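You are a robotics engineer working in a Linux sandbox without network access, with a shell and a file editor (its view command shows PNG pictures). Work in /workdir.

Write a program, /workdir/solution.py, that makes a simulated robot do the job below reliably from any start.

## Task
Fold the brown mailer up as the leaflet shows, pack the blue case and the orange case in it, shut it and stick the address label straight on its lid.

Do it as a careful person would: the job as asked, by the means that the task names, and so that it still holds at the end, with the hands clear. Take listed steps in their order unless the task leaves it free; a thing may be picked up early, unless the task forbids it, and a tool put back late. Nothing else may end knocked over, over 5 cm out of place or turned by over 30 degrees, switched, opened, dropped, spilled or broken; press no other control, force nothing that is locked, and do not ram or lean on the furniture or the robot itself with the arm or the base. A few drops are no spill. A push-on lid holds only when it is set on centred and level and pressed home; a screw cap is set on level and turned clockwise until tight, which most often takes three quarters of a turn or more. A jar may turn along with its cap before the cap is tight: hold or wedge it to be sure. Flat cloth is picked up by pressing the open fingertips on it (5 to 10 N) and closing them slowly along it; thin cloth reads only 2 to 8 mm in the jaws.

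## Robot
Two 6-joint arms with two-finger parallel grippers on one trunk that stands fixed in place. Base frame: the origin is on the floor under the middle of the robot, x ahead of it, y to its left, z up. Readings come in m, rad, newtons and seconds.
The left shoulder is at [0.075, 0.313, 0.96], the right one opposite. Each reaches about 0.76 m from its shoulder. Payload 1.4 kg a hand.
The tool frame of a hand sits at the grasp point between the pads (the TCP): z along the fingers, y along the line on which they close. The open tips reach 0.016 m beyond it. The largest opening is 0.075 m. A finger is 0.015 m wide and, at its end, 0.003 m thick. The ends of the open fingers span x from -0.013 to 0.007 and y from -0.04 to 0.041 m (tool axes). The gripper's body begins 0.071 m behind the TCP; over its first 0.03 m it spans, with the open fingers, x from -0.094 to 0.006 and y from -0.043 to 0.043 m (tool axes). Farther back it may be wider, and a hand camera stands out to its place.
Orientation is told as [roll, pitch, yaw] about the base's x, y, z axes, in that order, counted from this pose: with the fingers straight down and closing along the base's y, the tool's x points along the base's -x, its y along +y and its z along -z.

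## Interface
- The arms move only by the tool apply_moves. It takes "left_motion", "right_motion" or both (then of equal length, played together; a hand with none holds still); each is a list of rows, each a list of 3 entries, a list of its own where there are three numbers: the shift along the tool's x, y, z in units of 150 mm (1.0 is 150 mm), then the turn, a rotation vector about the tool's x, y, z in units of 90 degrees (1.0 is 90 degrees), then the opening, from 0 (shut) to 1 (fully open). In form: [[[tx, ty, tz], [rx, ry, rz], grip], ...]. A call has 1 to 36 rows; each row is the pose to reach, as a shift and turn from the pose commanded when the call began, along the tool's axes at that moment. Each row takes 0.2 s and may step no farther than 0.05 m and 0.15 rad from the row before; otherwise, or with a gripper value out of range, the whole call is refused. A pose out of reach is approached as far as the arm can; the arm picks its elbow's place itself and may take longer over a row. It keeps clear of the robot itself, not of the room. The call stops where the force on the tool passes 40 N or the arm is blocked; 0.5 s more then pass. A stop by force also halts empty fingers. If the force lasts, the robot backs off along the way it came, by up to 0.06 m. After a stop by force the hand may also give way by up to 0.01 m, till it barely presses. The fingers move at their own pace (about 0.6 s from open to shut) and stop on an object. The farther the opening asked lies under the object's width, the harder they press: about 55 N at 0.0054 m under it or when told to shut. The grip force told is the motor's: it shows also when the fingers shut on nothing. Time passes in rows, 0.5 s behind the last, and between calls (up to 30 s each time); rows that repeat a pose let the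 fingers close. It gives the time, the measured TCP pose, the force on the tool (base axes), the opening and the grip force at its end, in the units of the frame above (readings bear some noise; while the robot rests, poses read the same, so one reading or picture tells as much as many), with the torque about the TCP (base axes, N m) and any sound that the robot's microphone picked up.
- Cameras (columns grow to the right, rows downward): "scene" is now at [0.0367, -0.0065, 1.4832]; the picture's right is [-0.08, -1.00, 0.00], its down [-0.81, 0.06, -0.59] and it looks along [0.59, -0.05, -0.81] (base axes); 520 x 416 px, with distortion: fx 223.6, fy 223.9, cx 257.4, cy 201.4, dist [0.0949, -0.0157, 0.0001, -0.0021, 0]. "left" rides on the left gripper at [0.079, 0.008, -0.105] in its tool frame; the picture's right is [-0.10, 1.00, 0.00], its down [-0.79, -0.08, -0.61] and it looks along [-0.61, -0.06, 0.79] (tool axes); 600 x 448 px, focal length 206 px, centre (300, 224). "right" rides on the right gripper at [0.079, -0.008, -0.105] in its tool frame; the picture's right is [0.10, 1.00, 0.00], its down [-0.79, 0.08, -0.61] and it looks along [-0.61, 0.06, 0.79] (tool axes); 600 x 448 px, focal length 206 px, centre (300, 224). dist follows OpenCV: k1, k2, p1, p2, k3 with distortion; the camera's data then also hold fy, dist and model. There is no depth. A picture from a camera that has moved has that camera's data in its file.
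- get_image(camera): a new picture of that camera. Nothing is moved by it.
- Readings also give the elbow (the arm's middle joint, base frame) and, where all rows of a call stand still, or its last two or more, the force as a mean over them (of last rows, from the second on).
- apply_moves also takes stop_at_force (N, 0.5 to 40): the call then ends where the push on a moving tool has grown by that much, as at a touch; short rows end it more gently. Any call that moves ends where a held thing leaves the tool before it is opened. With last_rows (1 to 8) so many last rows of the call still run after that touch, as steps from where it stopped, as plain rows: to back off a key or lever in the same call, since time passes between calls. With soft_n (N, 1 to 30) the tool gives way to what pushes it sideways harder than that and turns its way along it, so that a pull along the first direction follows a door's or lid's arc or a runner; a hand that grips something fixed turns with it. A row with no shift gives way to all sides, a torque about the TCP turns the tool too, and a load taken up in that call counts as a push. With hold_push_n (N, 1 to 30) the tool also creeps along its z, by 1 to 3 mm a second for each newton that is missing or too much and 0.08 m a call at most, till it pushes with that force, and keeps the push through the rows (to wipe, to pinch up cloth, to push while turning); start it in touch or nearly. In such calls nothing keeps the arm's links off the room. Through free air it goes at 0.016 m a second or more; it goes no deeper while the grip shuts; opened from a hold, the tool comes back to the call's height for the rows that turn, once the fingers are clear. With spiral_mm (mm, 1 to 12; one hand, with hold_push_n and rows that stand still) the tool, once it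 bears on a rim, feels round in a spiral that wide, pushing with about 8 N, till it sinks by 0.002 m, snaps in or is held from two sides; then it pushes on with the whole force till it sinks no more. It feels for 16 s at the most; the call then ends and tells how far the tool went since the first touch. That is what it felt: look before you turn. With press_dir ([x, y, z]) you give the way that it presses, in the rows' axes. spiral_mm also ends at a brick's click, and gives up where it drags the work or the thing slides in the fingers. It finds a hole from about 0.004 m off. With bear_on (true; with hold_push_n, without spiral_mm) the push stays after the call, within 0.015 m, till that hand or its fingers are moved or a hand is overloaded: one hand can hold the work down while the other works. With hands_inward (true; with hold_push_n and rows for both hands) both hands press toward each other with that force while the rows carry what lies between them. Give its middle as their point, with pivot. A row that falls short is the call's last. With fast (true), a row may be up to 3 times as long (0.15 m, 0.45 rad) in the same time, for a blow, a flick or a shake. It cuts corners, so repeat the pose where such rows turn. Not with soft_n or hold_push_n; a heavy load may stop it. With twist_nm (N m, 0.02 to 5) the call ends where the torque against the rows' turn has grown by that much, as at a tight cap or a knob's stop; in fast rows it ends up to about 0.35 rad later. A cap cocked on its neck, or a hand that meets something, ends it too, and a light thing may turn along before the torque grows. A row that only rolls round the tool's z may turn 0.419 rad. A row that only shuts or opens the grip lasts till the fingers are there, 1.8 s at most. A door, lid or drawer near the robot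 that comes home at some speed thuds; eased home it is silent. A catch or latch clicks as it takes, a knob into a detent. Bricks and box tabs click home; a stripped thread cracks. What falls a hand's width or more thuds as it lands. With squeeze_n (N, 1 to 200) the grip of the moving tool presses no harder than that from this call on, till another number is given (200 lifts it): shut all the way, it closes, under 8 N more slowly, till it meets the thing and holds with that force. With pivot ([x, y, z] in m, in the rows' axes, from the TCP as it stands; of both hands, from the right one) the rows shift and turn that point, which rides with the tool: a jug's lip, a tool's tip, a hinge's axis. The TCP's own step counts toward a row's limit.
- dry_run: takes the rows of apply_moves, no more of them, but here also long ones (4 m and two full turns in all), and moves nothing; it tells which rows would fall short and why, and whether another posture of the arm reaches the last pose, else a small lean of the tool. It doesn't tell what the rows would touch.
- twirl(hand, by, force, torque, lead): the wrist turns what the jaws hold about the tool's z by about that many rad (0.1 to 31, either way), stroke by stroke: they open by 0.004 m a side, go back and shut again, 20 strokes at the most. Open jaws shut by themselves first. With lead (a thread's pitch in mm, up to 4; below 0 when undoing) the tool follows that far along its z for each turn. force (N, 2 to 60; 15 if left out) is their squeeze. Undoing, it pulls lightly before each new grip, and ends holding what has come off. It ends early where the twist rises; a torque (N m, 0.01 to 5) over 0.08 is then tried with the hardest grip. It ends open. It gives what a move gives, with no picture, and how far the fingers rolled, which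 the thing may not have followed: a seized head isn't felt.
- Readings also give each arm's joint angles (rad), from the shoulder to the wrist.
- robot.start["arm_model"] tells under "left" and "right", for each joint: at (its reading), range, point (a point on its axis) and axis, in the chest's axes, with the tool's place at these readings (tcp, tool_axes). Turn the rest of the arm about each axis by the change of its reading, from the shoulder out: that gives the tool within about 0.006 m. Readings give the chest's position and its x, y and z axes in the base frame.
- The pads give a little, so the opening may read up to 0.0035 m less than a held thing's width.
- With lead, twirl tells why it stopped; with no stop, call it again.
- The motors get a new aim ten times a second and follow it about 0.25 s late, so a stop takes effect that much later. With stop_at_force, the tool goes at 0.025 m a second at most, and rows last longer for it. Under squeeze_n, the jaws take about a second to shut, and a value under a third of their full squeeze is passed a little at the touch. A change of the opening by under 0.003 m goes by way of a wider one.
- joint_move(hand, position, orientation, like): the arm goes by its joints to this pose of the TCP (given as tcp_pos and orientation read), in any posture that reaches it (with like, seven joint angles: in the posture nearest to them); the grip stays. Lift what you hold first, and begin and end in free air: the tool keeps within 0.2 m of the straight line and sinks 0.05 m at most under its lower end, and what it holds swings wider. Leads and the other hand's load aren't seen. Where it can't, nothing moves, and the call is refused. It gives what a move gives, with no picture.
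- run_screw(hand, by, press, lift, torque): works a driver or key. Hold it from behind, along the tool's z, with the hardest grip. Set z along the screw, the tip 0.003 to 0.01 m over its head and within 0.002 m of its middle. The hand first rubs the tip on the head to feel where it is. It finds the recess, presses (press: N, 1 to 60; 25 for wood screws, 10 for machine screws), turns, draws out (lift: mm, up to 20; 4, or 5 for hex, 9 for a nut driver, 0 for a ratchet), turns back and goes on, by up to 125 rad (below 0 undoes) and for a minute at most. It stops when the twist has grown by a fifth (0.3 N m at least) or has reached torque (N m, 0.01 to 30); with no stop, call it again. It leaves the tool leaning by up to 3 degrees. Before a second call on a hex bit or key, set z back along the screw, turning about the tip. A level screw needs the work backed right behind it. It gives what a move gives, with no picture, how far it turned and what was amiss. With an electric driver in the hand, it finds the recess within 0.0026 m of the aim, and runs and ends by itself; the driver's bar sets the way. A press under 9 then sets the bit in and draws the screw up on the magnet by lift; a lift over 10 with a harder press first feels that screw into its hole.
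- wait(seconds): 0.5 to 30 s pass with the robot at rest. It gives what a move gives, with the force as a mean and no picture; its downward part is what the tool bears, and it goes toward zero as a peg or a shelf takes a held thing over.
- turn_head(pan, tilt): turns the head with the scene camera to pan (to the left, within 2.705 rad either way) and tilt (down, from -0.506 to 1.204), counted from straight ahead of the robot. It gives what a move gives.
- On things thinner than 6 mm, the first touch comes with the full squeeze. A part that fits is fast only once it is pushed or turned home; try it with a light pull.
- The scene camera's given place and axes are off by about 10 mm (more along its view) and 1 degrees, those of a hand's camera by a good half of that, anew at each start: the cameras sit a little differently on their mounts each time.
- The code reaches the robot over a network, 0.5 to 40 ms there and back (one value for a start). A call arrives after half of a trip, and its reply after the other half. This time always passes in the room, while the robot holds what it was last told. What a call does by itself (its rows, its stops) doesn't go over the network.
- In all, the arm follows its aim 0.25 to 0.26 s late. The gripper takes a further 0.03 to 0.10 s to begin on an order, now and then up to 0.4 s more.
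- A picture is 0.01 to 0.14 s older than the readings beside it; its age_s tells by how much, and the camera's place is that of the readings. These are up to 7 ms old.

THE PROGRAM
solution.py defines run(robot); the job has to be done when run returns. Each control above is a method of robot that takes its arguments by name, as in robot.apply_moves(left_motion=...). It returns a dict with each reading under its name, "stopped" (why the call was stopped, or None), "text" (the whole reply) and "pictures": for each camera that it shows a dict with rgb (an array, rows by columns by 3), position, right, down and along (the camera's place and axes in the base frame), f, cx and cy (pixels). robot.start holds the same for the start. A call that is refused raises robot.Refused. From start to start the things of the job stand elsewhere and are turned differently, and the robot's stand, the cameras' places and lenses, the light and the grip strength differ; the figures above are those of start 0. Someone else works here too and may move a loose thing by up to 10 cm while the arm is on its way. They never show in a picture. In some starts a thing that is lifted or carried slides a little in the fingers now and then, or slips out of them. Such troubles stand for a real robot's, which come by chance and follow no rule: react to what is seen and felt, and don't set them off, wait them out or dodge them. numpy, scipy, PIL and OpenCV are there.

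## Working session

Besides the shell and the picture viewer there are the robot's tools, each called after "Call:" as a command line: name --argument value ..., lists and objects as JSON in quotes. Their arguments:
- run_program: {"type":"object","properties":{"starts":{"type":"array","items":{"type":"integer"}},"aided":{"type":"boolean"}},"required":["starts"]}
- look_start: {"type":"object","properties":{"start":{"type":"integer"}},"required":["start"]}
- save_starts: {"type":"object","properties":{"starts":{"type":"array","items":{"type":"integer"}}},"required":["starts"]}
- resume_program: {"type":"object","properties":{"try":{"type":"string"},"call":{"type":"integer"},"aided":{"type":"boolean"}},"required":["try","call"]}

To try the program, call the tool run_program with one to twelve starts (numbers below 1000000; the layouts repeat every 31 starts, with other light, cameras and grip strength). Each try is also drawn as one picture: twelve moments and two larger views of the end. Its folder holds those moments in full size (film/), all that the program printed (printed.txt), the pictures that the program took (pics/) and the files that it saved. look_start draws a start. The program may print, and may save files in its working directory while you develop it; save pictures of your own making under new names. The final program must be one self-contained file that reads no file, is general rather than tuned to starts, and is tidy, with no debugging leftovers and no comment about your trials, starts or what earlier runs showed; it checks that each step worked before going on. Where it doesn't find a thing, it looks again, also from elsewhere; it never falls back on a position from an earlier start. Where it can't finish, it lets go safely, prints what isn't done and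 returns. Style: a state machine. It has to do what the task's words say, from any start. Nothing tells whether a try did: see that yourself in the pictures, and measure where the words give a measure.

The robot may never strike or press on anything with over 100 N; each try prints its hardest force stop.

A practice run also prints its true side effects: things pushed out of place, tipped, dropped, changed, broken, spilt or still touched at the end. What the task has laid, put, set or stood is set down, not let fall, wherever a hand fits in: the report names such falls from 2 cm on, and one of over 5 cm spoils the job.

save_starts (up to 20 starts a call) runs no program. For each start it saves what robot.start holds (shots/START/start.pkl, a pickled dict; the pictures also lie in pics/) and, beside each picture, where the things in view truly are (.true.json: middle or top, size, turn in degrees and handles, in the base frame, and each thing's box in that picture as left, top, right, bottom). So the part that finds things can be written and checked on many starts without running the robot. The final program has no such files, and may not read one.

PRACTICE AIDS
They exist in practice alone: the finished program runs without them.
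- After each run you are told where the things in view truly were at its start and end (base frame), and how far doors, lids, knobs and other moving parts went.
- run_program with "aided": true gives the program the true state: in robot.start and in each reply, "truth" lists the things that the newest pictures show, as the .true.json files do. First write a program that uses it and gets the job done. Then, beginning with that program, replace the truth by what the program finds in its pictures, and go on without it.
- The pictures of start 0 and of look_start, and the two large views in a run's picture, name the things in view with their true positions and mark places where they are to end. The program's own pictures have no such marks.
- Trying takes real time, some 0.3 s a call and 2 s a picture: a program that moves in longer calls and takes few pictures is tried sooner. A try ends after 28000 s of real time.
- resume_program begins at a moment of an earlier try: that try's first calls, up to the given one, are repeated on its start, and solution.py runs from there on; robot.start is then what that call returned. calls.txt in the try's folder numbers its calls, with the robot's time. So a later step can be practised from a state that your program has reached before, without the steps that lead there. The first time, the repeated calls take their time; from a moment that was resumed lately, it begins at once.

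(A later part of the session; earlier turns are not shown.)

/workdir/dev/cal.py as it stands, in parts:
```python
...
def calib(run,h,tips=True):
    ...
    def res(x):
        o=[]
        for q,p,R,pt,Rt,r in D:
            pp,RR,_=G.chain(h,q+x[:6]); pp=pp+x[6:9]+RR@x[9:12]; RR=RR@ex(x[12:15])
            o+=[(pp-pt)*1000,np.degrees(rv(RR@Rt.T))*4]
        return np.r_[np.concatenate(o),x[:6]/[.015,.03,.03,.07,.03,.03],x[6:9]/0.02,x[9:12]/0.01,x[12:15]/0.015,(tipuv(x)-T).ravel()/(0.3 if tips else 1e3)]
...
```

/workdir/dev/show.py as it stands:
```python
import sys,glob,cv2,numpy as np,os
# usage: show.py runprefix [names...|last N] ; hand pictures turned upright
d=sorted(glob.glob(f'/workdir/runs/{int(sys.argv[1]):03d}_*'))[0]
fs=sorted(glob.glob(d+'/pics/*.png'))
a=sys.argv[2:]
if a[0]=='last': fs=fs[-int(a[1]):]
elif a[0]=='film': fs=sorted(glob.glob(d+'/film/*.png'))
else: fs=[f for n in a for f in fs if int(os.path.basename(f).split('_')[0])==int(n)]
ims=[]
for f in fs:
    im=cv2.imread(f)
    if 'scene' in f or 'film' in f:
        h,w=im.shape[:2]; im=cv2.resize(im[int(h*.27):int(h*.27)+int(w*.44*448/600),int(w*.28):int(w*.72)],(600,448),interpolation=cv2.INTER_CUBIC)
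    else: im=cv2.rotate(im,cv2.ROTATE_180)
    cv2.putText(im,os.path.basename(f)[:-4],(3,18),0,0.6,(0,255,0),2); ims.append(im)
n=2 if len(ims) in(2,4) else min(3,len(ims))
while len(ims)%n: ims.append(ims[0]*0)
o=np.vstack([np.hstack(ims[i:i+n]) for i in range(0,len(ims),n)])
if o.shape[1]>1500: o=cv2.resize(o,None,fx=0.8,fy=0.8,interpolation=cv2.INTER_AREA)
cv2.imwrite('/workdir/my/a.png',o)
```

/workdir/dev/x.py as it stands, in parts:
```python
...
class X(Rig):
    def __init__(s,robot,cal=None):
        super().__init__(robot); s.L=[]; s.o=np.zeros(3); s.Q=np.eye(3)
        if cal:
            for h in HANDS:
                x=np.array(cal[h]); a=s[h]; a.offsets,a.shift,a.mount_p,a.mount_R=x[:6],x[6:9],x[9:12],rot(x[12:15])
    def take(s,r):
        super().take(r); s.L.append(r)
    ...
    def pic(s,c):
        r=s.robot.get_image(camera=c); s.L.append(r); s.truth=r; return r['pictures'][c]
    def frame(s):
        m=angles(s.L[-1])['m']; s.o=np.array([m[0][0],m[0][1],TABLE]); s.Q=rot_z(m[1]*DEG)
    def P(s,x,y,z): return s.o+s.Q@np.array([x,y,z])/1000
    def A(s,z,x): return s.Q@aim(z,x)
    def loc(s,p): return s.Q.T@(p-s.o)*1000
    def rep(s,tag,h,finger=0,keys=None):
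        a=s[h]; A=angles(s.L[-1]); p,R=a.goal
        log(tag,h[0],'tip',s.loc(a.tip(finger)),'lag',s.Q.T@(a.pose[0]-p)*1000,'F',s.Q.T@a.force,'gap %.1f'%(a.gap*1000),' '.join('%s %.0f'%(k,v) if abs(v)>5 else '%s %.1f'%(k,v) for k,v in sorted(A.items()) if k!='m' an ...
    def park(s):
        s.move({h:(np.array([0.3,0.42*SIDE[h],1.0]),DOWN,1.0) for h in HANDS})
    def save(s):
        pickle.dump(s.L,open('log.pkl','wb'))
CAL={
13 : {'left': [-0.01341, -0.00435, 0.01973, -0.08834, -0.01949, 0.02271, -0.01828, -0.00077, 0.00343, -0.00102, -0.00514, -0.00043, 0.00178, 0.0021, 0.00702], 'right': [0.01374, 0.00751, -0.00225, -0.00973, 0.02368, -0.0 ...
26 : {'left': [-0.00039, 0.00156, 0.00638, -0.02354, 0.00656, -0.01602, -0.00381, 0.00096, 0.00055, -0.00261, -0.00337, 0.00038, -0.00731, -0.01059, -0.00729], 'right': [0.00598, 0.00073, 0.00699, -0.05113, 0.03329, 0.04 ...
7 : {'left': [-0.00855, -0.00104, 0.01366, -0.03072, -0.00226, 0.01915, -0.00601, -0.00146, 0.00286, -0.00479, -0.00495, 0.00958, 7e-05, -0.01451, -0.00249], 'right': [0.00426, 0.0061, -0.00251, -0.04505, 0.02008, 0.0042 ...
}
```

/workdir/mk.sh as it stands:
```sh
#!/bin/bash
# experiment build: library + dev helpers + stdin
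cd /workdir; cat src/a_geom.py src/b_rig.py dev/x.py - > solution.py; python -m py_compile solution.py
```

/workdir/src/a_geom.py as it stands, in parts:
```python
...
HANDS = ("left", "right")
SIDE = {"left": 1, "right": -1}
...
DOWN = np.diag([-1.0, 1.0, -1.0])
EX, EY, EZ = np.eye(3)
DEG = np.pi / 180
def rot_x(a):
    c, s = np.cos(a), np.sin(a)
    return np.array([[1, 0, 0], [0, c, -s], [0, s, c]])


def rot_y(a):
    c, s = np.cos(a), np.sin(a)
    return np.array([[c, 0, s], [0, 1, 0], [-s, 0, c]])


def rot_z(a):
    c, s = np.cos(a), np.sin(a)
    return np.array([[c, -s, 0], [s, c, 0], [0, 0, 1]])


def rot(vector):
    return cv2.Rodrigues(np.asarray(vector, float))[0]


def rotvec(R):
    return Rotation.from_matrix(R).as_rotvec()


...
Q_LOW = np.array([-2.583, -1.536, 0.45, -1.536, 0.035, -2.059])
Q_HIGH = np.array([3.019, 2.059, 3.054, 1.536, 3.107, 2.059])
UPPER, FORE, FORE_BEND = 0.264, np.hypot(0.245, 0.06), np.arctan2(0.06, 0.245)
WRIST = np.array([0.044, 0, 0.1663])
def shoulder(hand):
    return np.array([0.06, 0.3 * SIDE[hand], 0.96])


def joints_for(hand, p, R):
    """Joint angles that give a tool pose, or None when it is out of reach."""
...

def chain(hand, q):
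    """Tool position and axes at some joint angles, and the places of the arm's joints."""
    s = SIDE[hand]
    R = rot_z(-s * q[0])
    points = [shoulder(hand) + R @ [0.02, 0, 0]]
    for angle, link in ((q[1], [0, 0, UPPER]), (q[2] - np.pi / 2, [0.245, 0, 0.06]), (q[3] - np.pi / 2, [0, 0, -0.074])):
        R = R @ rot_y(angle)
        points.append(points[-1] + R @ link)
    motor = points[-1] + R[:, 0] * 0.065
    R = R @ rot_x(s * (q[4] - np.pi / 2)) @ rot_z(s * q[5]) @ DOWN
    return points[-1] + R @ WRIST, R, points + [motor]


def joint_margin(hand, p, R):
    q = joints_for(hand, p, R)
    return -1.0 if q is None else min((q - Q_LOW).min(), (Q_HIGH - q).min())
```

```bash
cd /workdir; python - <<'E'
s=open('src/a_geom.py').read()
i=s.index('def chain(')
s=s[:i]+'''def chain(hand, q):
    """Tool position and axes at some joint angles, with a point on each joint's axis and its direction."""
    s = SIDE[hand]
    R = rot_z(-s * q[0])
    points, axes = [shoulder(hand), shoulder(hand) + R @ [0.02, 0, 0]], [-s * EZ] + [R[:, 1]] * 3
    for angle, link in ((q[1], [0, 0, UPPER]), (q[2] - np.pi / 2, [0.245, 0, 0.06]), (q[3] - np.pi / 2, [0, 0, -0.074])):
        R = R @ rot_y(angle)
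        points.append(points[-1] + R @ link)
    axes.append(s * R[:, 0])
    R = R @ rot_x(s * (q[4] - np.pi / 2)) @ rot_z(s * q[5])
    axes.append(s * R[:, 2])
    return points[-1] + R @ DOWN @ WRIST, R @ DOWN, np.array(points + points[-1:]), np.array(axes)


def joint_margin(hand, p, R):
    q = joints_for(hand, p, R)
    return -1.0 if q is None else min((q - Q_LOW).min(), (Q_HIGH - q).min())
'''
open('src/a_geom.py','w').write(s)
E
sed -i 's/pp,RR,_=G.chain(h,q+x\[:6\])/pp,RR=G.chain(h,q+x[:6])[:2]/' dev/cal.py
cat > src/b_rig.py <<'E'


# ---------------------------------------------------------------- moving the arms

OPENING = 0.075
TIP = 0.016
STIFFNESS = np.array([80.0, 80.0, 80.0, 11.0, 10.0, 10.0])
FRICTION_LAG = np.array([3.0, 7.5, 6.0, 4.5, 4.5, 4.5]) * 1e-3


class Trouble(Exception):
    """A step could not be done."""


class Way:
    """A waypoint: true tool position and axes, the opening, and the force that the fingertips are to exert."""

    def __init__(self, p, R, grip, push=(0, 0, 0)):
        self.p, self.R, self.grip, self.push = np.array(p, float), R, grip, np.array(push, float)

    def but(self, shift=(0, 0, 0), grip=None, push=None):
        return Way(self.p + shift, self.R, self.grip if grip is None else grip, self.push if push is None else push)

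    def toward(self, other, t):
        return Way(self.p + (other.p - self.p) * t, self.R @ rot(rotvec(self.R.T @ other.R) * t),
                   self.grip + (other.grip - self.grip) * t, self.push + (other.push - self.push) * t)


def at_tip(point, R, grip=0.0, finger=0, push=(0, 0, 0)):
    """The waypoint that puts the end of a finger (+1, -1; 0 for their middle) at a point."""
    return Way(point - R @ [0, finger * grip * OPENING / 2, TIP], R, grip, push)


class Arm:
    """One arm: what it was last told, and how its readings map to where it truly is."""

    def __init__(self, hand, reply):
        self.hand = hand
        self.offsets, self.shift = np.zeros(6), np.zeros(3)
        self.mount_p, self.mount_R = np.zeros(3), np.eye(3)
        self.trend = np.zeros(6)
        self.update(reply)
        self.resync(self.gap / OPENING)

    def update(self, reply):
        h = self.hand
        self.read = (np.array(reply[h + "_tcp_pos"], float),
                     Rotation.from_euler("xyz", reply[h + "_orientation"]).as_matrix() @ DOWN)
        self.force = np.array(reply[h + "_wrist_force"], float)
        self.gap = float(reply[h + "_finger_gap"])

    def resync(self, grip):
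        self.told = self.read
        self.goal = Way(*self.pose, min(grip, 1.0))
        self.last_q = joints_for(self.hand, *self.read)

    @property
    def pose(self):
        q = joints_for(self.hand, *self.read)
        if q is None:
            return self.read
        p, R = chain(self.hand, q + self.offsets)[:2]
        return p + self.shift, R

    def tip(self, finger=0):
        p, R = self.pose
        return p + R @ [0, finger * self.gap / 2, TIP]

    def order(self, way):
        """The pose to command for a waypoint, allowing for the joints' offsets, softness and friction."""
        q = joints_for(self.hand, way.p - self.shift, way.R)
        if q is None:
            raise Trouble("a pose is out of the %s arm's reach" % self.hand)
        p, R, points, axes = chain(self.hand, q)
        torque = np.sum(axes * np.cross(p + R[:, 2] * TIP - points, way.push), 1)
        q = q - self.offsets + torque / STIFFNESS
        if self.last_q is not None:
            self.trend = np.clip(self.trend + (q - self.last_q) / FRICTION_LAG, -1, 1)
        self.last_q = q
        return chain(self.hand, q + self.trend * FRICTION_LAG)[:2]


class Rig:
    """Both arms and the cameras."""

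    def __init__(self, robot):
        self.robot = robot
        self.reply = robot.start
        self.arms = {h: Arm(h, robot.start) for h in HANDS}

    def __getitem__(self, hand):
        return self.arms[hand]

    def take(self, reply):
        self.reply = reply
        for arm in self.arms.values():
            arm.update(reply)

    def move(self, paths, step=0.035, turn=0.11, rest=0, **options):
        """Lead one or both hands through waypoints, in step with each other. Tells whether they got there."""
        paths = {h: path if isinstance(path, list) else [path] for h, path in paths.items()}
        last = {h: self[h].goal for h in paths}
        ways = []
        for i in range(max(map(len, paths.values()))):
            goal = {h: path[min(i, len(path) - 1)] for h, path in paths.items()}
            n = max(max(np.linalg.norm(goal[h].p - last[h].p) / step, np.linalg.norm(rotvec(last[h].R.T @ goal[h].R)) / turn,
                        np.linalg.norm(goal[h].push - last[h].push) / 4) for h in paths)
            n = max(1, int(np.ceil(n - 1e-6)))
            ways += [{h: last[h].toward(goal[h], k / n) for h in paths} for k in range(1, n + 1)]
            last = goal
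        rows, before = [], {h: Way(*self[h].told, self[h].goal.grip) for h in paths}
        for way in ways + ways[-1:] * rest:
            row = {h: Way(*self[h].order(way[h]), way[h].grip) for h in paths}
            n = max(max(np.linalg.norm(row[h].p - before[h].p) / 0.049,
                        np.linalg.norm(rotvec(before[h].R.T @ row[h].R)) / 0.148) for h in paths)
            n = max(1, int(np.ceil(n)))
            rows += [{h: before[h].toward(row[h], k / n) for h in paths} for k in range(1, n + 1)]
            before = row
        for first in range(0, len(rows), 36):
            if not self._play(rows[first:first + 36], options):
                return False
        for h in paths:
            self[h].goal = last[h]
        return True

    def _play(self, rows, options):
        motion = {}
        for h in rows[0]:
            p, R = self[h].told
            motion[h + "_motion"] = [[(R.T @ (row[h].p - p) / 0.15).tolist(), (rotvec(R.T @ row[h].R) / (np.pi / 2)).tolist(),
                                      float(np.clip(row[h].grip, 0, 1))] for row in rows]
        self.take(self.robot.apply_moves(**motion, **options))
        text = self.reply["text"]
        done = self.reply["stopped"] is None and "out of reach" not in text and "robot's body" not in text
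        for h, row in rows[-1].items():
            if done:
                self[h].told = row.p, row.R
            else:
                self[h].resync(row.grip)
        return done
E
python - <<'E'
s=open('/workdir/dev/x.py').read()
s=s.replace("p,R=a.goal\n","p=a.goal.p\n").replace("(np.array([0.3,0.42*SIDE[h],1.0]),DOWN,1.0)","Way([0.3,0.42*SIDE[h],1.0],DOWN,1.0)").replace("rot(x[12:15])\n","rot(x[12:15]); a.resync(a.goal.grip)\n")
s=s.replace("    def loc(","    def V(s,x,y,z): return s.Q@np.array([x,y,z],float)\n    def loc(")
open('/workdir/dev/x.py','w').write(s)
E
./mk.sh <<'E'
def run(robot):
    b=X(robot,CAL[13]); b.park(); b.pic('scene'); b.frame()
    RL=b.A([0.5,0.0,-1],[-1,-1,0])
    w=at_tip(b.P(-10,25,4),RL)
    b.move({'left':w.but([0,0,.04])}); b.move({'left':w.but([0,0,.004])},step=0.01); b.rep('L','left')
    b.move({'left':[w,w.but(push=[0,0,-18])]},step=0.005); b.rep('L','left'); b.frame()
    def W(th,r,beta,off=0,g=0.0,N=0,down=0):
        R=b.A([-0.3,np.sin(beta*DEG),-np.cos(beta*DEG)],[1,0,0]); t=th*DEG
        R=b.A([0,np.sin(beta*DEG),-np.cos(beta*DEG)],[1,0,0])
        return at_tip(b.P(24,-49.4-r*np.cos(t)-off*np.sin(t),1.5+r*np.sin(t)-off*np.cos(t)),R,g,push=b.V(0,N*np.cos(t),-N*np.sin(t)-down))
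    mv=lambda *w,**k: b.move({'right':list(w)},**k)
    mv(W(0,63,15,-40)); mv(W(0,63,15,-6),step=0.01); b.rep('above','right'); mv(W(0,63,15,0,down=1),step=0.003); b.rep('down','right')
    mv(W(0,56,15,0,down=1),W(0,56,15,0,N=5),step=0.005); b.rep('in','right')
    for th in (10,20,30,40,50):
        mv(W(th,56,15,N=5),step=0.005); b.rep('arc %d'%th,'right')
    b.pic('scene'); b.pic('right')
    mv(W(50,75,15)); b.rep('released','right')
    b.take(robot.wait(seconds=10)); b.rep('waited','right')
    b.pic('right')
    b.save()
E
```

```text
(no output)
```

Call:
run_program --starts '[13]' --aided true

```text
start 13: the program ran to its end; ended at 32 s after 19 calls; force stops 0; side effects: pin mailer is still touched; picture: runs/012_start13/film.png
truly, at the start (base frame, m): brown mailer middle [0.431, -0.007, 0.741], turned -88.0 degrees; blue case middle [0.578, 0.268, 0.748], turned 11.0 degrees; brown mailer inside top [0.435, -0.006, 0.743], turned -88.0 degrees; orange case middle [0.593, 0.175, 0.748], turned 90.0 degrees; address label middle [0.512, -0.339, 0.815], turned -79.0 degrees; brown mailer right front ear middle [0.359, -0.11, 0.741], turned to -0.0 degrees (shut 90.0, open 0.0); brown mailer right outer wall middle [0.434, -0.118, 0.741], turned to -0.0 degrees (shut 90.0, open 0.0); brown mailer front wall middle [0.354, -0.009, 0.741], turned to 0.0 degrees (shut 90.0, open 0.0); brown mailer right wall top middle [0.435, -0.148, 0.741], turned to -0.0 degrees (shut 90.0, open 0.0); brown mailer left front ear middle [0.352, 0.092, 0.741], turned to -0.0 degrees (shut 90.0, open 0.0); brown mailer right inner wall middle [0.436, -0.178, 0.741], turned to -0.0 degrees (shut 90.0, open 0.0); brown mailer left inner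 wall middle [0.426, 0.165, 0.741], turned to -0.0 degrees (shut 90.0, open 0.0); brown mailer left wall top middle [0.427, 0.135, 0.741], turned to -0.0 degrees (shut 90.0, open 0.0); brown mailer left outer wall middle [0.428, 0.104, 0.741], turned to -0.0 degrees (shut 90.0, open 0.0); brown mailer right back ear middle [0.51, -0.106, 0.741], turned to 0.0 degrees (shut 90.0, open 0.0); brown mailer back wall middle [0.508, -0.004, 0.741], turned to -0.0 degrees (shut 90.0, open 0.0)
truly, at the end (base frame, m): brown mailer middle [0.431, -0.006, 0.741], turned -88.0 degrees; blue case middle [0.578, 0.268, 0.748], turned 11.0 degrees; brown mailer inside top [0.435, -0.006, 0.743], turned -88.0 degrees; orange case middle [0.593, 0.175, 0.748], turned 90.0 degrees; address label middle [0.512, -0.339, 0.815], turned -79.0 degrees; brown mailer back wall middle [0.508, -0.004, 0.741], turned to 0.0 degrees (shut 90.0, open 0.0); brown mailer front wall middle [0.355, -0.009, 0.742], turned to 1.2 degrees (shut 90.0, open 0.0); brown mailer left outer wall middle [0.428, 0.104, 0.742], turned to 0.3 degrees (shut 90.0, open 0.0); brown mailer left back ear middle [0.503, 0.097, 0.741], turned to 0.0 degrees (shut 90.0, open 0.0); brown mailer right front ear middle [0.359, -0.11, 0.742], turned to 0.0 degrees (shut 90.0, open 0.0); brown mailer left wall top middle [0.427, 0.135, 0.742], turned to -0.0 degrees (shut 90.0, open 0.0); brown mailer left front ear middle [0.352, 0.092, 0.742], turned to 0.0 degrees (shut 90.0, open 0.0); brown mailer lid middle [0.584, -0.002, 0.742], turned to -0.0 degrees (shut 90.0, open 0.0); brown mailer right back ear middle [0.51, -0.105, 0.742], turned to 0.0 degrees (shut 90.0, open 0.0); brown mailer right outer wall middle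 [0.435, -0.117, 0.741], turned to 0.0 degrees (shut 90.0, open 0.0); brown mailer left lid wing middle [0.581, 0.09, 0.742], turned to -0.0 degrees (shut 90.0, open 0.0)
truly, parts that move: brown mailer right front ear turns from 90 (shut) to 0 (open) degrees: -0 at the start, -0 to -0 on the way, 0 at the end; brown mailer right outer wall turns from 90 (shut) to 0 (open) degrees: -0 at the start, -0 to -0 on the way, 0 at the end; brown mailer front wall turns from 90 (shut) to 0 (open) degrees: 0 at the start, 0 to 1.2 on the way, 1.2 at the end; brown mailer right wall top turns from 90 (shut) to 0 (open) degrees: -0 at the start, -0 to -0 on the way, -0 at the end; brown mailer left front ear turns from 90 (shut) to 0 (open) degrees: -0 at the start, -0 to -0 on the way, 0 at the end; brown mailer right inner wall turns from 90 (shut) to 0 (open) degrees: -0 at the start, -0 to -0 on the way, -0 at the end; brown mailer left inner wall turns from 90 (shut) to 0 (open) degrees: -0 at the start, -0 to -0 on the way, -0 at the end; brown mailer left wall top turns from 90 (shut) to 0 (open) degrees: -0 at the start, -0 to -0 on the way, -0 at the end
```

```bash
cd /workdir; cat $(ls -d runs/* | tail -1)/log.txt; python dev/show.py 12 last 3
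```

```text
L l tip [-9.8 22.8  6.3] lag [ 0.3 -2.2 -1.6] F [-1.1 -1.1  1. ] gap 0.0  m [0. 0. 1.] (-88.0, 0)
L l tip [-12.9  22.2   3.1] lag [-2.6 -2.8 -0.7] F [-1.4 -1.2 18.9] gap 0.0  m [0. 0. 1.] (-88.0, 0)
above r tip [  25.7 -114.1    5.4] lag [ 1.6 -1.6 -2. ] F [ 1.3 -0.7  0.1] gap 0.0  m [0. 0. 1.] (-88.0, 0)
down r tip [  26.3 -113.4    2. ] lag [ 2.2 -0.9  0.6] F [-0.1  0.   2.6] gap 0.0  m [0. 0. 1.] (-88.0, 0)
in r tip [  24.6 -105.2    4. ] lag [0.5 0.3 2.5] F [ 1.1 -5.4  0.1] gap 0.0 low 0.3 m [-1.  0.  1.] (-88.0, 0)
arc 10 r tip [ 20.6 -85.   17.6] lag [-3.2 18.5  6. ] F [-0.8  0.  -0.6] gap 0.0 fw 1.2 low 0.3 m [-1.  0.  1.] (-88.0, 0)
arc 20 r tip [ 17.2 -77.9  27.4] lag [-6.4 22.8  6.3] F [-1.4 -0.2 -1.5] gap 0.0 fw 1.2 low 0.3 m [-1.  0.  1.] (-88.0, 0)
arc 30 r tip [ 19.8 -78.6  33. ] lag [-4.  18.2  3.1] F [0.1 0.3 0.3] gap 0.0 fw 1.2 low 0.3 m [-1.  0.  1.] (-88.0, 0)
arc 40 r tip [ 19.8 -76.3  38.5] lag [-4.  15.1  0.8] F [-2.   0.5 -1.4] gap 0.0 fw 1.2 low 0.3 m [-1.  0.  1.] (-88.0, 0)
arc 50 r tip [ 20.8 -74.3  42.7] lag [-3.  10.6 -1.8] F [-0.  -0.9 -0.5] gap 0.0 fw 1.2 low 0.3 m [-1.  0.  1.] (-88.0, 0)
released r tip [ 24.  -98.1  58.2] lag [-0.  -0.5 -0.8] F [-1.3  0.6 -1.1] gap 0.0 fw 1.2 low 0.3 m [-1.  0.  1.] (-88.0, 0)
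waited r tip [ 23.8 -99.2  57.8] lag [-0.3 -1.6 -1.2] F [-0.6  1.2 -0.2] gap 0.0 fw 1.2 low 0.3 m [-1.  0.  1.] (-88.0, 0)
```

```bash
cd /workdir; ./mk.sh <<'E'
def run(robot):
    b=X(robot,CAL[13]); b.park(); b.pic('scene'); b.frame()
    RL=b.A([0.6,0.0,-1],[-1,-1,0])
    w=at_tip(b.P(-10,30,4),RL)
    b.move({'left':w.but([0,0,.04])}); b.move({'left':w.but([0,0,.004])},step=0.01); b.rep('L','left')
    b.move({'left':[w,w.but(push=[0,0,-18])]},step=0.005); b.rep('L','left'); b.frame()
    def W(th,r,beta,off=0,g=0.5,N=0,down=0):
        t=th*DEG
        R=b.A([0,np.sin(beta*DEG),-np.cos(beta*DEG)],[1,0,0]); f=1 if R[2,1]<0 else -1
        return at_tip(b.P(28,-49.4-r*np.cos(t)-off*np.sin(t),1.5+r*np.sin(t)-off*np.cos(t)),R,g,f,push=b.V(0,N*np.cos(t),-N*np.sin(t)-down))
    f=1 if W(0,63,15).R[2,1]<0 else -1
    mv=lambda *w,**k: b.move({'right':list(w)},**k)
    B=18
    mv(W(0,61,B,-40)); mv(W(0,61,B,-6),step=0.01); b.rep('above','right',f); mv(W(0,61,B,0,down=2),step=0.003); b.rep('down','right',f)
    mv(W(0,54,B,0,down=2),W(0,54,B,0,N=7,down=2),step=0.005); b.rep('in','right',f)
    for th in (3,10,20,30,40,50):
        mv(W(th,54,B,N=6),step=0.003); b.rep('arc %d'%th,'right',f)
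    b.pic('scene'); b.pic('right')
    mv(W(50,75,B)); b.rep('released','right',f)
    b.take(robot.wait(seconds=10)); b.rep('waited','right',f)
    b.pic('right')
    b.save()
E
```

```text
(no output)
```

Call:
run_program --starts '[13]' --aided true

```text
start 13: the program ran to its end; ended at 34 s after 20 calls; force stops 0; side effects: pin mailer is still touched; picture: runs/013_start13/film.png
truly, at the start (base frame, m): brown mailer middle [0.431, -0.007, 0.741], turned -88.0 degrees; blue case middle [0.578, 0.268, 0.748], turned 11.0 degrees; brown mailer inside top [0.435, -0.006, 0.743], turned -88.0 degrees; orange case middle [0.593, 0.175, 0.748], turned 90.0 degrees; address label middle [0.512, -0.339, 0.815], turned -79.0 degrees; brown mailer right front ear middle [0.359, -0.11, 0.741], turned to -0.0 degrees (shut 90.0, open 0.0); brown mailer right outer wall middle [0.434, -0.118, 0.741], turned to -0.0 degrees (shut 90.0, open 0.0); brown mailer front wall middle [0.354, -0.009, 0.741], turned to 0.0 degrees (shut 90.0, open 0.0); brown mailer right wall top middle [0.435, -0.148, 0.741], turned to -0.0 degrees (shut 90.0, open 0.0); brown mailer left front ear middle [0.352, 0.092, 0.741], turned to -0.0 degrees (shut 90.0, open 0.0); brown mailer right inner wall middle [0.436, -0.178, 0.741], turned to -0.0 degrees (shut 90.0, open 0.0); brown mailer left inner wall middle [0.426, 0.165, 0.741], turned to -0.0 degrees (shut 90.0, open 0.0); brown mailer left wall top middle [0.427, 0.135, 0.741], turned to -0.0 degrees (shut 90.0, open 0.0); brown mailer left outer wall middle [0.428, 0.104, 0.741], turned to -0.0 degrees (shut 90.0, open 0.0); brown mailer right back ear middle [0.51, -0.106, 0.741], turned to 0.0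 degrees (shut 90.0, open 0.0); brown mailer back wall middle [0.508, -0.004, 0.741], turned to -0.0 degrees (shut 90.0, open 0.0)
truly, at the end (base frame, m): brown mailer middle [0.432, -0.007, 0.741], turned -88.0 degrees; blue case middle [0.578, 0.268, 0.748], turned 11.0 degrees; brown mailer inside top [0.436, -0.006, 0.743], turned -88.0 degrees; orange case middle [0.593, 0.175, 0.748], turned 90.0 degrees; address label middle [0.512, -0.339, 0.815], turned -79.0 degrees; brown mailer back wall middle [0.509, -0.004, 0.742], turned to 0.1 degrees (shut 90.0, open 0.0); brown mailer front wall middle [0.355, -0.009, 0.742], turned to 1.1 degrees (shut 90.0, open 0.0); brown mailer left back ear middle [0.504, 0.097, 0.742], turned to 0.0 degrees (shut 90.0, open 0.0); brown mailer left outer wall middle [0.428, 0.104, 0.742], turned to 0.2 degrees (shut 90.0, open 0.0); brown mailer right front ear middle [0.36, -0.111, 0.742], turned to 0.0 degrees (shut 90.0, open 0.0); brown mailer left wall top middle [0.427, 0.135, 0.742], turned to -0.0 degrees (shut 90.0, open 0.0); brown mailer lid middle [0.584, -0.001, 0.742], turned to -0.0 degrees (shut 90.0, open 0.0); brown mailer right back ear middle [0.511, -0.105, 0.742], turned to 0.0 degrees (shut 90.0, open 0.0); brown mailer left front ear middle [0.353, 0.092, 0.742], turned to 0.0 degrees (shut 90.0, open 0.0); brown mailer right outer wall middle [0.436, -0.118, 0.741], turned to 0.0 degrees (shut 90.0, open 0.0); brown mailer left lid wing middle [0.581, 0.091, 0.742], turned to -0.0 degrees (shut 90.0, open 0.0)
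truly, parts that move: brown mailer right front ear turns from 90 (shut) to 0 (open) degrees: -0 at the start, -0 to -0 on the way, 0 at the end; brown mailer right outer wall turns from 90 (shut) to 0 (open) degrees: -0 at the start, -0 to -0 on the way, 0 at the end; brown mailer front wall turns from 90 (shut) to 0 (open) degrees: 0 at the start, 0 to 1.2 on the way, 1.1 at the end; brown mailer right wall top turns from 90 (shut) to 0 (open) degrees: -0 at the start, -0 to -0 on the way, -0 at the end; brown mailer left front ear turns from 90 (shut) to 0 (open) degrees: -0 at the start, -0 to -0 on the way, 0 at the end; brown mailer right inner wall turns from 90 (shut) to 0 (open) degrees: -0 at the start, -0 to -0 on the way, -0 at the end; brown mailer left inner wall turns from 90 (shut) to 0 (open) degrees: -0 at the start, -0 to -0 on the way, -0 at the end; brown mailer left wall top turns from 90 (shut) to 0 (open) degrees: -0 at the start, -0 to -0 on the way, -0 at the end
```

```bash
cd /workdir; cat $(ls -d runs/* | tail -1)/log.txt; python dev/show.py 13 last 3
```

```text
L l tip [-9.1 27.4  7. ] lag [ 0.9 -2.6 -1. ] F [0.3 1.7 0.6] gap 0.0  m [0. 0. 1.] (-88.0, 0)
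L l tip [-12.7  26.7   2.9] lag [-2.4 -3.2 -0.9] F [-1.3 -0.7 19.8] gap 0.0  m [0. 0. 1.] (-88.0, 0)
above r tip [  29.1 -110.9    6.1] lag [ 1.  -0.6 -1.5] F [ 0.2 -0.  -0.2] gap 37.1  m [0. 0. 1.] (-88.0, 0)
down r tip [  30.2 -112.8    2.1] lag [ 2.  -2.4  0.3] F [-0.  -0.7  6. ] gap 37.1  m [0. 0. 1.] (-88.0, 0)
in r tip [  28.4 -102.4    4. ] lag [0.4 1.1 2.6] F [ 0.3 -6.3 -0.2] gap 37.8  m [0. 1. 1.] (-88.0, 0)
arc 3 r tip [  28.4 -102.7    4.4] lag [0.4 0.8 0.1] F [-0.4 -4.6 -1.5] gap 37.8  m [0. 1. 1.] (-88.0, 0)
arc 10 r tip [ 22.6 -78.3  19. ] lag [-4.6 22.4  9. ] F [-0.5 -0.5  0.3] gap 37.2 fw 1.2 m [0. 1. 1.] (-88.0, 0)
arc 20 r tip [ 20.3 -72.   28. ] lag [-6.9 25.9  9. ] F [ 0.1 -0.8  0.3] gap 37.2 fw 1.2 m [0. 1. 1.] (-88.0, 0)
arc 30 r tip [ 22.8 -72.7  32.5] lag [-4.6 21.7  4.9] F [-0.5  0.1 -1.1] gap 37.2 fw 1.1 m [0. 1. 1.] (-88.0, 0)
arc 40 r tip [ 24.  -72.2  36.9] lag [-3.5 17.2  1.3] F [ 0.9 -1.  -0.7] gap 37.2 fw 1.1 m [0. 1. 1.] (-88.0, 0)
arc 50 r tip [ 24.8 -72.8  40.2] lag [-2.9 10.4 -2.3] F [-0.3 -0.2 -0.3] gap 37.2 fw 1.1 m [0. 1. 1.] (-88.0, 0)
released r tip [ 27.6 -98.9  59.3] lag [-0.4 -1.4  0.4] F [-1.2  1.1 -0.2] gap 37.2 fw 1.1 m [0. 1. 1.] (-88.0, 0)
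waited r tip [ 27.8 -99.2  59.1] lag [-0.2 -1.7  0.1] F [ 0.2 -0.4 -0.2] gap 37.2 fw 1.1 m [0. 1. 1.] (-88.0, 0)
```

```bash
cd /workdir; ./mk.sh <<'E'
def run(robot):
    b=X(robot,CAL[13]); b.park(); b.pic('scene'); b.frame()
    RL=b.A([0.6,0.0,-1],[-1,-1,0])
    w=at_tip(b.P(-10,30,4),RL)
    b.move({'left':w.but([0,0,.04])}); b.move({'left':w.but([0,0,.004])},step=0.01); b.rep('L','left')
    b.move({'left':[w,w.but(push=[0,0,-18])]},step=0.005); b.rep('L','left'); b.frame()
    def W(th,r,beta,off=0,g=0.6,N=0,down=0):
        t=th*DEG
        R=b.A([0,np.sin(beta*DEG),-np.cos(beta*DEG)],[1,0,0]); f=1 if R[2,1]<0 else -1
        return at_tip(b.P(28,-49.4-r*np.cos(t)-off*np.sin(t),1.5+r*np.sin(t)-off*np.cos(t)),R,g,f,push=b.V(0,N*np.cos(t),-N*np.sin(t)-down))
    f=1 if W(0,63,15).R[2,1]<0 else -1
    mv=lambda *w,**k: b.move({'right':list(w)},**k)
    B=10
    mv(W(0,60,B,-40)); mv(W(0,60,B,-6),step=0.01); b.rep('above','right',f); mv(W(0,60,B,0,down=3),step=0.003); b.rep('down','right',f)
    for N in (0,2,4,6,8):
        mv(W(0,54,B,0,N=N,down=5),step=0.003); b.rep('in %d'%N,'right',f)
    mv(W(0,54,B,0,N=6,down=2),step=0.003); b.rep('ease','right',f)
    for th in (0,2,4,6,8,12,20,30,40,50):
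        mv(W(th,54,B+th*0.2,N=6),step=0.003); b.rep('arc %d'%th,'right',f)
    b.pic('scene'); b.pic('right')
    mv(W(50,75,B)); b.rep('released','right',f)
    b.take(robot.wait(seconds=10)); b.rep('waited','right',f)
    b.pic('right')
    b.save()
E
```

```text
(no output)
```

Call:
run_program --starts '[13]' --aided true

```text
start 13: the program ran to its end; ended at 40 s after 29 calls; force stops 0; side effects: pin mailer is still touched; picture: runs/014_start13/film.png
truly, at the start (base frame, m): brown mailer middle [0.431, -0.007, 0.741], turned -88.0 degrees; blue case middle [0.578, 0.268, 0.748], turned 11.0 degrees; brown mailer inside top [0.435, -0.006, 0.743], turned -88.0 degrees; orange case middle [0.593, 0.175, 0.748], turned 90.0 degrees; address label middle [0.512, -0.339, 0.815], turned -79.0 degrees; brown mailer right front ear middle [0.359, -0.11, 0.741], turned to -0.0 degrees (shut 90.0, open 0.0); brown mailer right outer wall middle [0.434, -0.118, 0.741], turned to -0.0 degrees (shut 90.0, open 0.0); brown mailer front wall middle [0.354, -0.009, 0.741], turned to 0.0 degrees (shut 90.0, open 0.0); brown mailer right wall top middle [0.435, -0.148, 0.741], turned to -0.0 degrees (shut 90.0, open 0.0); brown mailer left front ear middle [0.352, 0.092, 0.741], turned to -0.0 degrees (shut 90.0, open 0.0); brown mailer right inner wall middle [0.436, -0.178, 0.741], turned to -0.0 degrees (shut 90.0, open 0.0); brown mailer left inner wall middle [0.426, 0.165, 0.741], turned to -0.0 degrees (shut 90.0, open 0.0); brown mailer left wall top middle [0.427, 0.135, 0.741], turned to -0.0 degrees (shut 90.0, open 0.0); brown mailer left outer wall middle [0.428, 0.104, 0.741], turned to -0.0 degrees (shut 90.0, open 0.0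); brown mailer right back ear middle [0.51, -0.106, 0.741], turned to 0.0 degrees (shut 90.0, open 0.0); brown mailer back wall middle [0.508, -0.004, 0.741], turned to -0.0 degrees (shut 90.0, open 0.0)
truly, at the end (base frame, m): brown mailer middle [0.432, -0.007, 0.741], turned -88.0 degrees; blue case middle [0.578, 0.268, 0.748], turned 11.0 degrees; brown mailer inside top [0.436, -0.006, 0.743], turned -88.0 degrees; orange case middle [0.593, 0.175, 0.748], turned 90.0 degrees; address label middle [0.512, -0.339, 0.815], turned -79.0 degrees; brown mailer back wall middle [0.509, -0.004, 0.742], turned to 0.1 degrees (shut 90.0, open 0.0); brown mailer front wall middle [0.356, -0.009, 0.742], turned to 0.6 degrees (shut 90.0, open 0.0); brown mailer left back ear middle [0.504, 0.098, 0.742], turned to 0.1 degrees (shut 90.0, open 0.0); brown mailer left outer wall middle [0.428, 0.104, 0.742], turned to 0.1 degrees (shut 90.0, open 0.0); brown mailer right front ear middle [0.361, -0.111, 0.742], turned to 0.0 degrees (shut 90.0, open 0.0); brown mailer left wall top middle [0.427, 0.135, 0.742], turned to -0.0 degrees (shut 90.0, open 0.0); brown mailer lid middle [0.585, -0.001, 0.742], turned to -0.0 degrees (shut 90.0, open 0.0); brown mailer right back ear middle [0.512, -0.105, 0.742], turned to 0.0 degrees (shut 90.0, open 0.0); brown mailer left front ear middle [0.353, 0.092, 0.742], turned to 0.1 degrees (shut 90.0, open 0.0); brown mailer right outer wall middle [0.436, -0.117, 0.742], turned to 0.1 degrees (shut 90.0, open 0.0); brown mailer left lid wing middle [0.581, 0.091, 0.742], turned to 0.0 degrees (shut 90.0, open 0.0)
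truly, parts that move: brown mailer right front ear turns from 90 (shut) to 0 (open) degrees: -0 at the start, -0 to -0 on the way, 0 at the end; brown mailer right outer wall turns from 90 (shut) to 0 (open) degrees: -0 at the start, -0 to 0.1 on the way, 0.1 at the end; brown mailer front wall turns from 90 (shut) to 0 (open) degrees: 0 at the start, 0 to 5.5 on the way, 0.6 at the end; brown mailer right wall top turns from 90 (shut) to 0 (open) degrees: -0 at the start, -0 to -0 on the way, -0 at the end; brown mailer left front ear turns from 90 (shut) to 0 (open) degrees: -0 at the start, -0 to 0.1 on the way, 0.1 at the end; brown mailer right inner wall turns from 90 (shut) to 0 (open) degrees: -0 at the start, -0 to -0 on the way, -0 at the end; brown mailer left inner wall turns from 90 (shut) to 0 (open) degrees: -0 at the start, -0 to -0 on the way, -0 at the end; brown mailer left wall top turns from 90 (shut) to 0 (open) degrees: -0 at the start, -0 to -0 on the way, -0 at the end
```

```bash
cd /workdir; cat $(ls -d runs/* | tail -1)/log.txt; python dev/show.py 14 last 3
```

```text
L l tip [-9.1 27.3  6.4] lag [ 0.9 -2.6 -1.6] F [0.  1.4 0.8] gap 0.0  m [0. 0. 1.] (-88.0, 0)
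L l tip [-12.6  26.3   2.9] lag [-2.3 -3.6 -1. ] F [-2.  -2.  20.2] gap 0.0  m [0. 0. 1.] (-88.0, 0)
above r tip [  29.  -110.4    5.8] lag [ 0.9 -1.3 -1.6] F [-0.2  0.8  0. ] gap 44.4  m [0. 0. 1.] (-88.0, 0)
down r tip [  30.1 -112.8    1.4] lag [ 1.8 -3.3 -0.3] F [ 1.2 -0.8  5.8] gap 44.7  m [0. 0. 1.] (-88.0, 0)
in 0 r tip [  31.2 -111.7    1.5] lag [ 3.  -7.8 -0.6] F [ 0.4 -0.8  7.1] gap 44.7  m [0. 0. 1.] (-88.0, 0)
in 2 r tip [  31.1 -110.4    1.9] lag [ 2.8 -6.5 -0.2] F [-0.4 -2.8  5.2] gap 44.8  m [0. 0. 1.] (-88.0, 0)
in 4 r tip [  31.1 -109.7    1.7] lag [ 2.8 -5.9 -0.4] F [ 0.1 -6.7  6. ] gap 44.8  m [0. 0. 1.] (-88.0, 0)
in 6 r tip [  30.3 -102.2    2.1] lag [2.2 1.2 0.5] F [ 1.4 -5.9  3.2] gap 44.8  m [-1.  1.  1.] (-88.0, 0)
in 8 r tip [  30.  -101.7    2.2] lag [1.9 1.8 0.7] F [-0.9 -6.6  2.8] gap 45.3  m [-1.  1.  1.] (-88.0, 0)
ease r tip [  30.  -102.4    2.5] lag [1.9 1.  1. ] F [ 0.6 -4.   1.1] gap 44.9  m [-1.  1.  1.] (-88.0, 0)
arc 0 r tip [  30.1 -102.1    2.6] lag [2.  1.4 1.1] F [ 0.7 -5.6 -1.6] gap 45.1  m [-1.  1.  1.] (-88.0, 0)
arc 2 r tip [  30.  -102.1    2.9] lag [ 1.9  1.3 -0.5] F [-0.9 -5.1  0.3] gap 45.1  m [-1.  1.  1.] (-88.0, 0)
arc 4 r tip [  30.1 -101.9    4.1] lag [ 1.8  1.2 -1.1] F [-0.4 -3.8 -1.7] gap 44.9 fw 1.3 m [-1.  1.  1.] (-88.0, 0)
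arc 6 r tip [  30.2 -101.9    4.7] lag [ 1.9  1.2 -2.5] F [ 0.5 -4.6 -1.2] gap 44.9 fw 1.8 m [-1.  1.  1.] (-88.0, 0)
arc 8 r tip [  30.1 -101.9    6.1] lag [ 1.9  0.8 -2.9] F [-0.5 -3.1 -0.5] gap 44.9 fw 3.3 m [-1.  1.  1.] (-88.0, 0)
arc 12 r tip [  30.2 -101.8    8.4] lag [ 2.   0.5 -4.4] F [-0.7 -3.9 -1.7] gap 44.9 fw 6 m [0. 1. 1.] (-88.0, 0)
arc 20 r tip [ 21.2 -75.8  24.7] lag [-6.2 22.1  6.2] F [-0.2  0.4 -0.8] gap 44.5 fw 0.6 m [0. 1. 1.] (-88.0, 0)
arc 30 r tip [ 22.  -74.5  30.5] lag [-5.3 19.7  3.2] F [-1.1  0.3 -0.5] gap 44.5 fw 0.6 m [0. 1. 1.] (-88.0, 0)
arc 40 r tip [ 25.2 -75.9  34.8] lag [-2.3 13.5 -0.8] F [ 0.2 -0.1  0.3] gap 44.5 fw 0.6 m [0. 1. 1.] (-88.0, 0)
arc 50 r tip [ 28.2 -76.3  36.6] lag [ 0.5  7.2 -6. ] F [-0.9  0.4  0.2] gap 44.5 fw 0.6 m [0. 1. 1.] (-88.0, 0)
released r tip [ 27.5 -96.7  59.2] lag [-0.3  0.6  0.3] F [ 1.5 -0.8 -0.8] gap 44.5 fw 0.6 m [0. 1. 1.] (-88.0, 0)
waited r tip [ 27.3 -96.4  59.5] lag [-0.5  0.9  0.6] F [-0.8 -0.8  0. ] gap 44.5 fw 0.6 m [0. 1. 1.] (-88.0, 0)
```

```bash
cd /workdir; cat >> dev/x.py <<'E'
def holder(b,h,x,y,R,F=20,z=3,g=0.0):
    w=at_tip(b.P(x,y,z),R,g)
    b.move({h:w.but([0,0,.04])}); b.move({h:w.but([0,0,.005])},step=0.01)
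    b.move({h:[w,w.but(push=[0,0,-F])]},step=0.005); b.rep('hold',h); b.frame()
E
./mk.sh <<'E'
def run(robot):
    b=X(robot,CAL[13]); b.park(); b.pic('scene'); b.frame()
    holder(b,'left',-10,-20,b.A([0.6,0.2,-1],[-1,-1,0]),22)
    def W(th,r,beta,off=0,g=0.6,N=0,down=0):
        t=th*DEG
        R=b.A([-np.sin(beta*DEG),0,-np.cos(beta*DEG)],[0,-1,0]); f=1 if R[2,1]<0 else -1
        return at_tip(b.P(80+r*np.cos(t)+off*np.sin(t),-72,1.5+r*np.sin(t)-off*np.cos(t)),R,g,f,push=b.V(-N*np.cos(t),0,-N*np.sin(t)-down))
    f=1 if W(0,63,15).R[2,1]<0 else -1
    mv=lambda *w,**k: b.move({'right':list(w)},**k)
    B=12
    mv(W(0,50,B,-40)); mv(W(0,50,B,-6),step=0.01); b.rep('above','right',f); mv(W(0,50,B,0,down=2),step=0.003); b.rep('down','right',f)
    for N in (3,6,8):
        mv(W(0,43,B,0,N=N,down=4),step=0.003); b.rep('in %d'%N,'right',f)
    for th in (0,5,10,15,20,30,40,50,60,70):
        mv(W(th,43,B+th*0.2,N=8),step=0.003); b.rep('arc %d'%th,'right',f)
    b.pic('right')
    mv(W(70,44,B+14),W(70,65,B)); b.rep('released','right',f)
    b.take(robot.wait(seconds=10)); b.rep('waited','right',f)
    b.pic('right'); b.pic('scene')
    def W(th,r,beta,off=0,g=0.6,N=0,down=0):
        t=th*DEG
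        R=b.A([-np.sin(beta*DEG),0,-np.cos(beta*DEG)],[0,-1,0]); f=1 if R[2,1]<0 else -1
        return at_tip(b.P(83+r*np.cos(t)+off*np.sin(t),22,1.5+r*np.sin(t)-off*np.cos(t)),R,g,f,push=b.V(-N*np.cos(t),0,-N*np.sin(t)-down))
    mv(W(0,121,B,-60)); mv(W(0,121,B,-6),step=0.01); b.rep('above','right',f); mv(W(0,121,B,0,down=2),step=0.003); b.rep('down','right',f)
    for N in (3,6):
        mv(W(0,114,B,0,N=N,down=4),step=0.003); b.rep('in %d'%N,'right',f)
    for th in (0,3,6,10,15,20,25,30,35,40,50):
        mv(W(th,114-th*0.1,B+th*0.5,N=4),step=0.003); b.rep('arc %d'%th,'right',f)
    b.pic('right')
    mv(W(50,110,B+25),W(50,135,B+25)); b.rep('released','right',f)
    b.take(robot.wait(seconds=10)); b.rep('waited','right',f)
    b.save()
E
```

```text
(no output)
```

Call:
run_program --starts '[13]' --aided true

```text
start 13: the program ran to its end; ended at 71 s after 45 calls; force stops 0; side effects: pin mailer is still touched; picture: runs/015_start13/film.png
truly, at the start (base frame, m): brown mailer middle [0.431, -0.007, 0.741], turned -88.0 degrees; blue case middle [0.578, 0.268, 0.748], turned 11.0 degrees; brown mailer inside top [0.435, -0.006, 0.743], turned -88.0 degrees; orange case middle [0.593, 0.175, 0.748], turned 90.0 degrees; address label middle [0.512, -0.339, 0.815], turned -79.0 degrees; brown mailer right front ear middle [0.359, -0.11, 0.741], turned to -0.0 degrees (shut 90.0, open 0.0); brown mailer right outer wall middle [0.434, -0.118, 0.741], turned to -0.0 degrees (shut 90.0, open 0.0); brown mailer front wall middle [0.354, -0.009, 0.741], turned to 0.0 degrees (shut 90.0, open 0.0); brown mailer right wall top middle [0.435, -0.148, 0.741], turned to -0.0 degrees (shut 90.0, open 0.0); brown mailer left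 front ear middle [0.352, 0.092, 0.741], turned to -0.0 degrees (shut 90.0, open 0.0); brown mailer right inner wall middle [0.436, -0.178, 0.741], turned to -0.0 degrees (shut 90.0, open 0.0); brown mailer left inner wall middle [0.426, 0.165, 0.741], turned to -0.0 degrees (shut 90.0, open 0.0); brown mailer left wall top middle [0.427, 0.135, 0.741], turned to -0.0 degrees (shut 90.0, open 0.0); brown mailer left outer wall middle [0.428, 0.104, 0.741], turned to -0.0 degrees (shut 90.0, open 0.0); brown mailer right back ear middle [0.51, -0.106, 0.741], turned to 0.0 degrees (shut 90.0, open 0.0); brown mailer back wall middle [0.508, -0.004, 0.741], turned to -0.0 degrees (shut 90.0, open 0.0)
truly, at the end (base frame, m): brown mailer middle [0.431, -0.007, 0.741], turned -88.0 degrees; blue case middle [0.578, 0.268, 0.748], turned 11.0 degrees; brown mailer inside top [0.435, -0.007, 0.743], turned -88.0 degrees; orange case middle [0.593, 0.175, 0.748], turned 90.0 degrees; address label middle [0.512, -0.339, 0.815], turned -79.0 degrees; brown mailer front wall middle [0.355, -0.009, 0.742], turned to 0.1 degrees (shut 90.0, open 0.0); brown mailer left outer wall middle [0.428, 0.104, 0.742], turned to 0.1 degrees (shut 90.0, open 0.0); brown mailer left front ear middle [0.353, 0.092, 0.742], turned to 0.0 degrees (shut 90.0, open 0.0); brown mailer back wall middle [0.508, -0.004, 0.741], turned to -0.0 degrees (shut 90.0, open 0.0); brown mailer left wall top middle [0.427, 0.135, 0.742], turned to -0.0 degrees (shut 90.0, open 0.0); brown mailer left back ear middle [0.504, 0.097, 0.742], turned to 0.0 degrees (shut 90.0, open 0.0); brown mailer right inner wall middle [0.437, -0.178, 0.742], turned to 0.5 degrees (shut 90.0, open 0.0); brown mailer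 right front ear middle [0.359, -0.11, 0.742], turned to 0.0 degrees (shut 90.0, open 0.0); brown mailer right wall top middle [0.436, -0.148, 0.742], turned to 0.3 degrees (shut 90.0, open 0.0); brown mailer right outer wall middle [0.435, -0.118, 0.741], turned to 0.0 degrees (shut 90.0, open 0.0); brown mailer right back ear middle [0.51, -0.106, 0.742], turned to 0.0 degrees (shut 90.0, open 0.0)
truly, parts that move: brown mailer right front ear turns from 90 (shut) to 0 (open) degrees: -0 at the start, -0 to 12.6 on the way, 0 at the end; brown mailer right outer wall turns from 90 (shut) to 0 (open) degrees: -0 at the start, -0 to 5.1 on the way, 0 at the end; brown mailer front wall turns from 90 (shut) to 0 (open) degrees: 0 at the start, 0 to 0.3 on the way, 0.1 at the end; brown mailer right wall top turns from 90 (shut) to 0 (open) degrees: -0 at the start, -0 to 4.2 on the way, 0.3 at the end; brown mailer left front ear turns from 90 (shut) to 0 (open) degrees: -0 at the start, -0 to -0 on the way, 0 at the end; brown mailer right inner wall turns from 90 (shut) to 0 (open) degrees: -0 at the start, -0 to 3.8 on the way, 0.5 at the end; brown mailer left inner wall turns from 90 (shut) to 0 (open) degrees: -0 at the start, -0 to -0 on the way, -0 at the end; brown mailer left wall top turns from 90 (shut) to 0 (open) degrees: -0 at the start, -0 to -0 on the way, -0 at the end
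```

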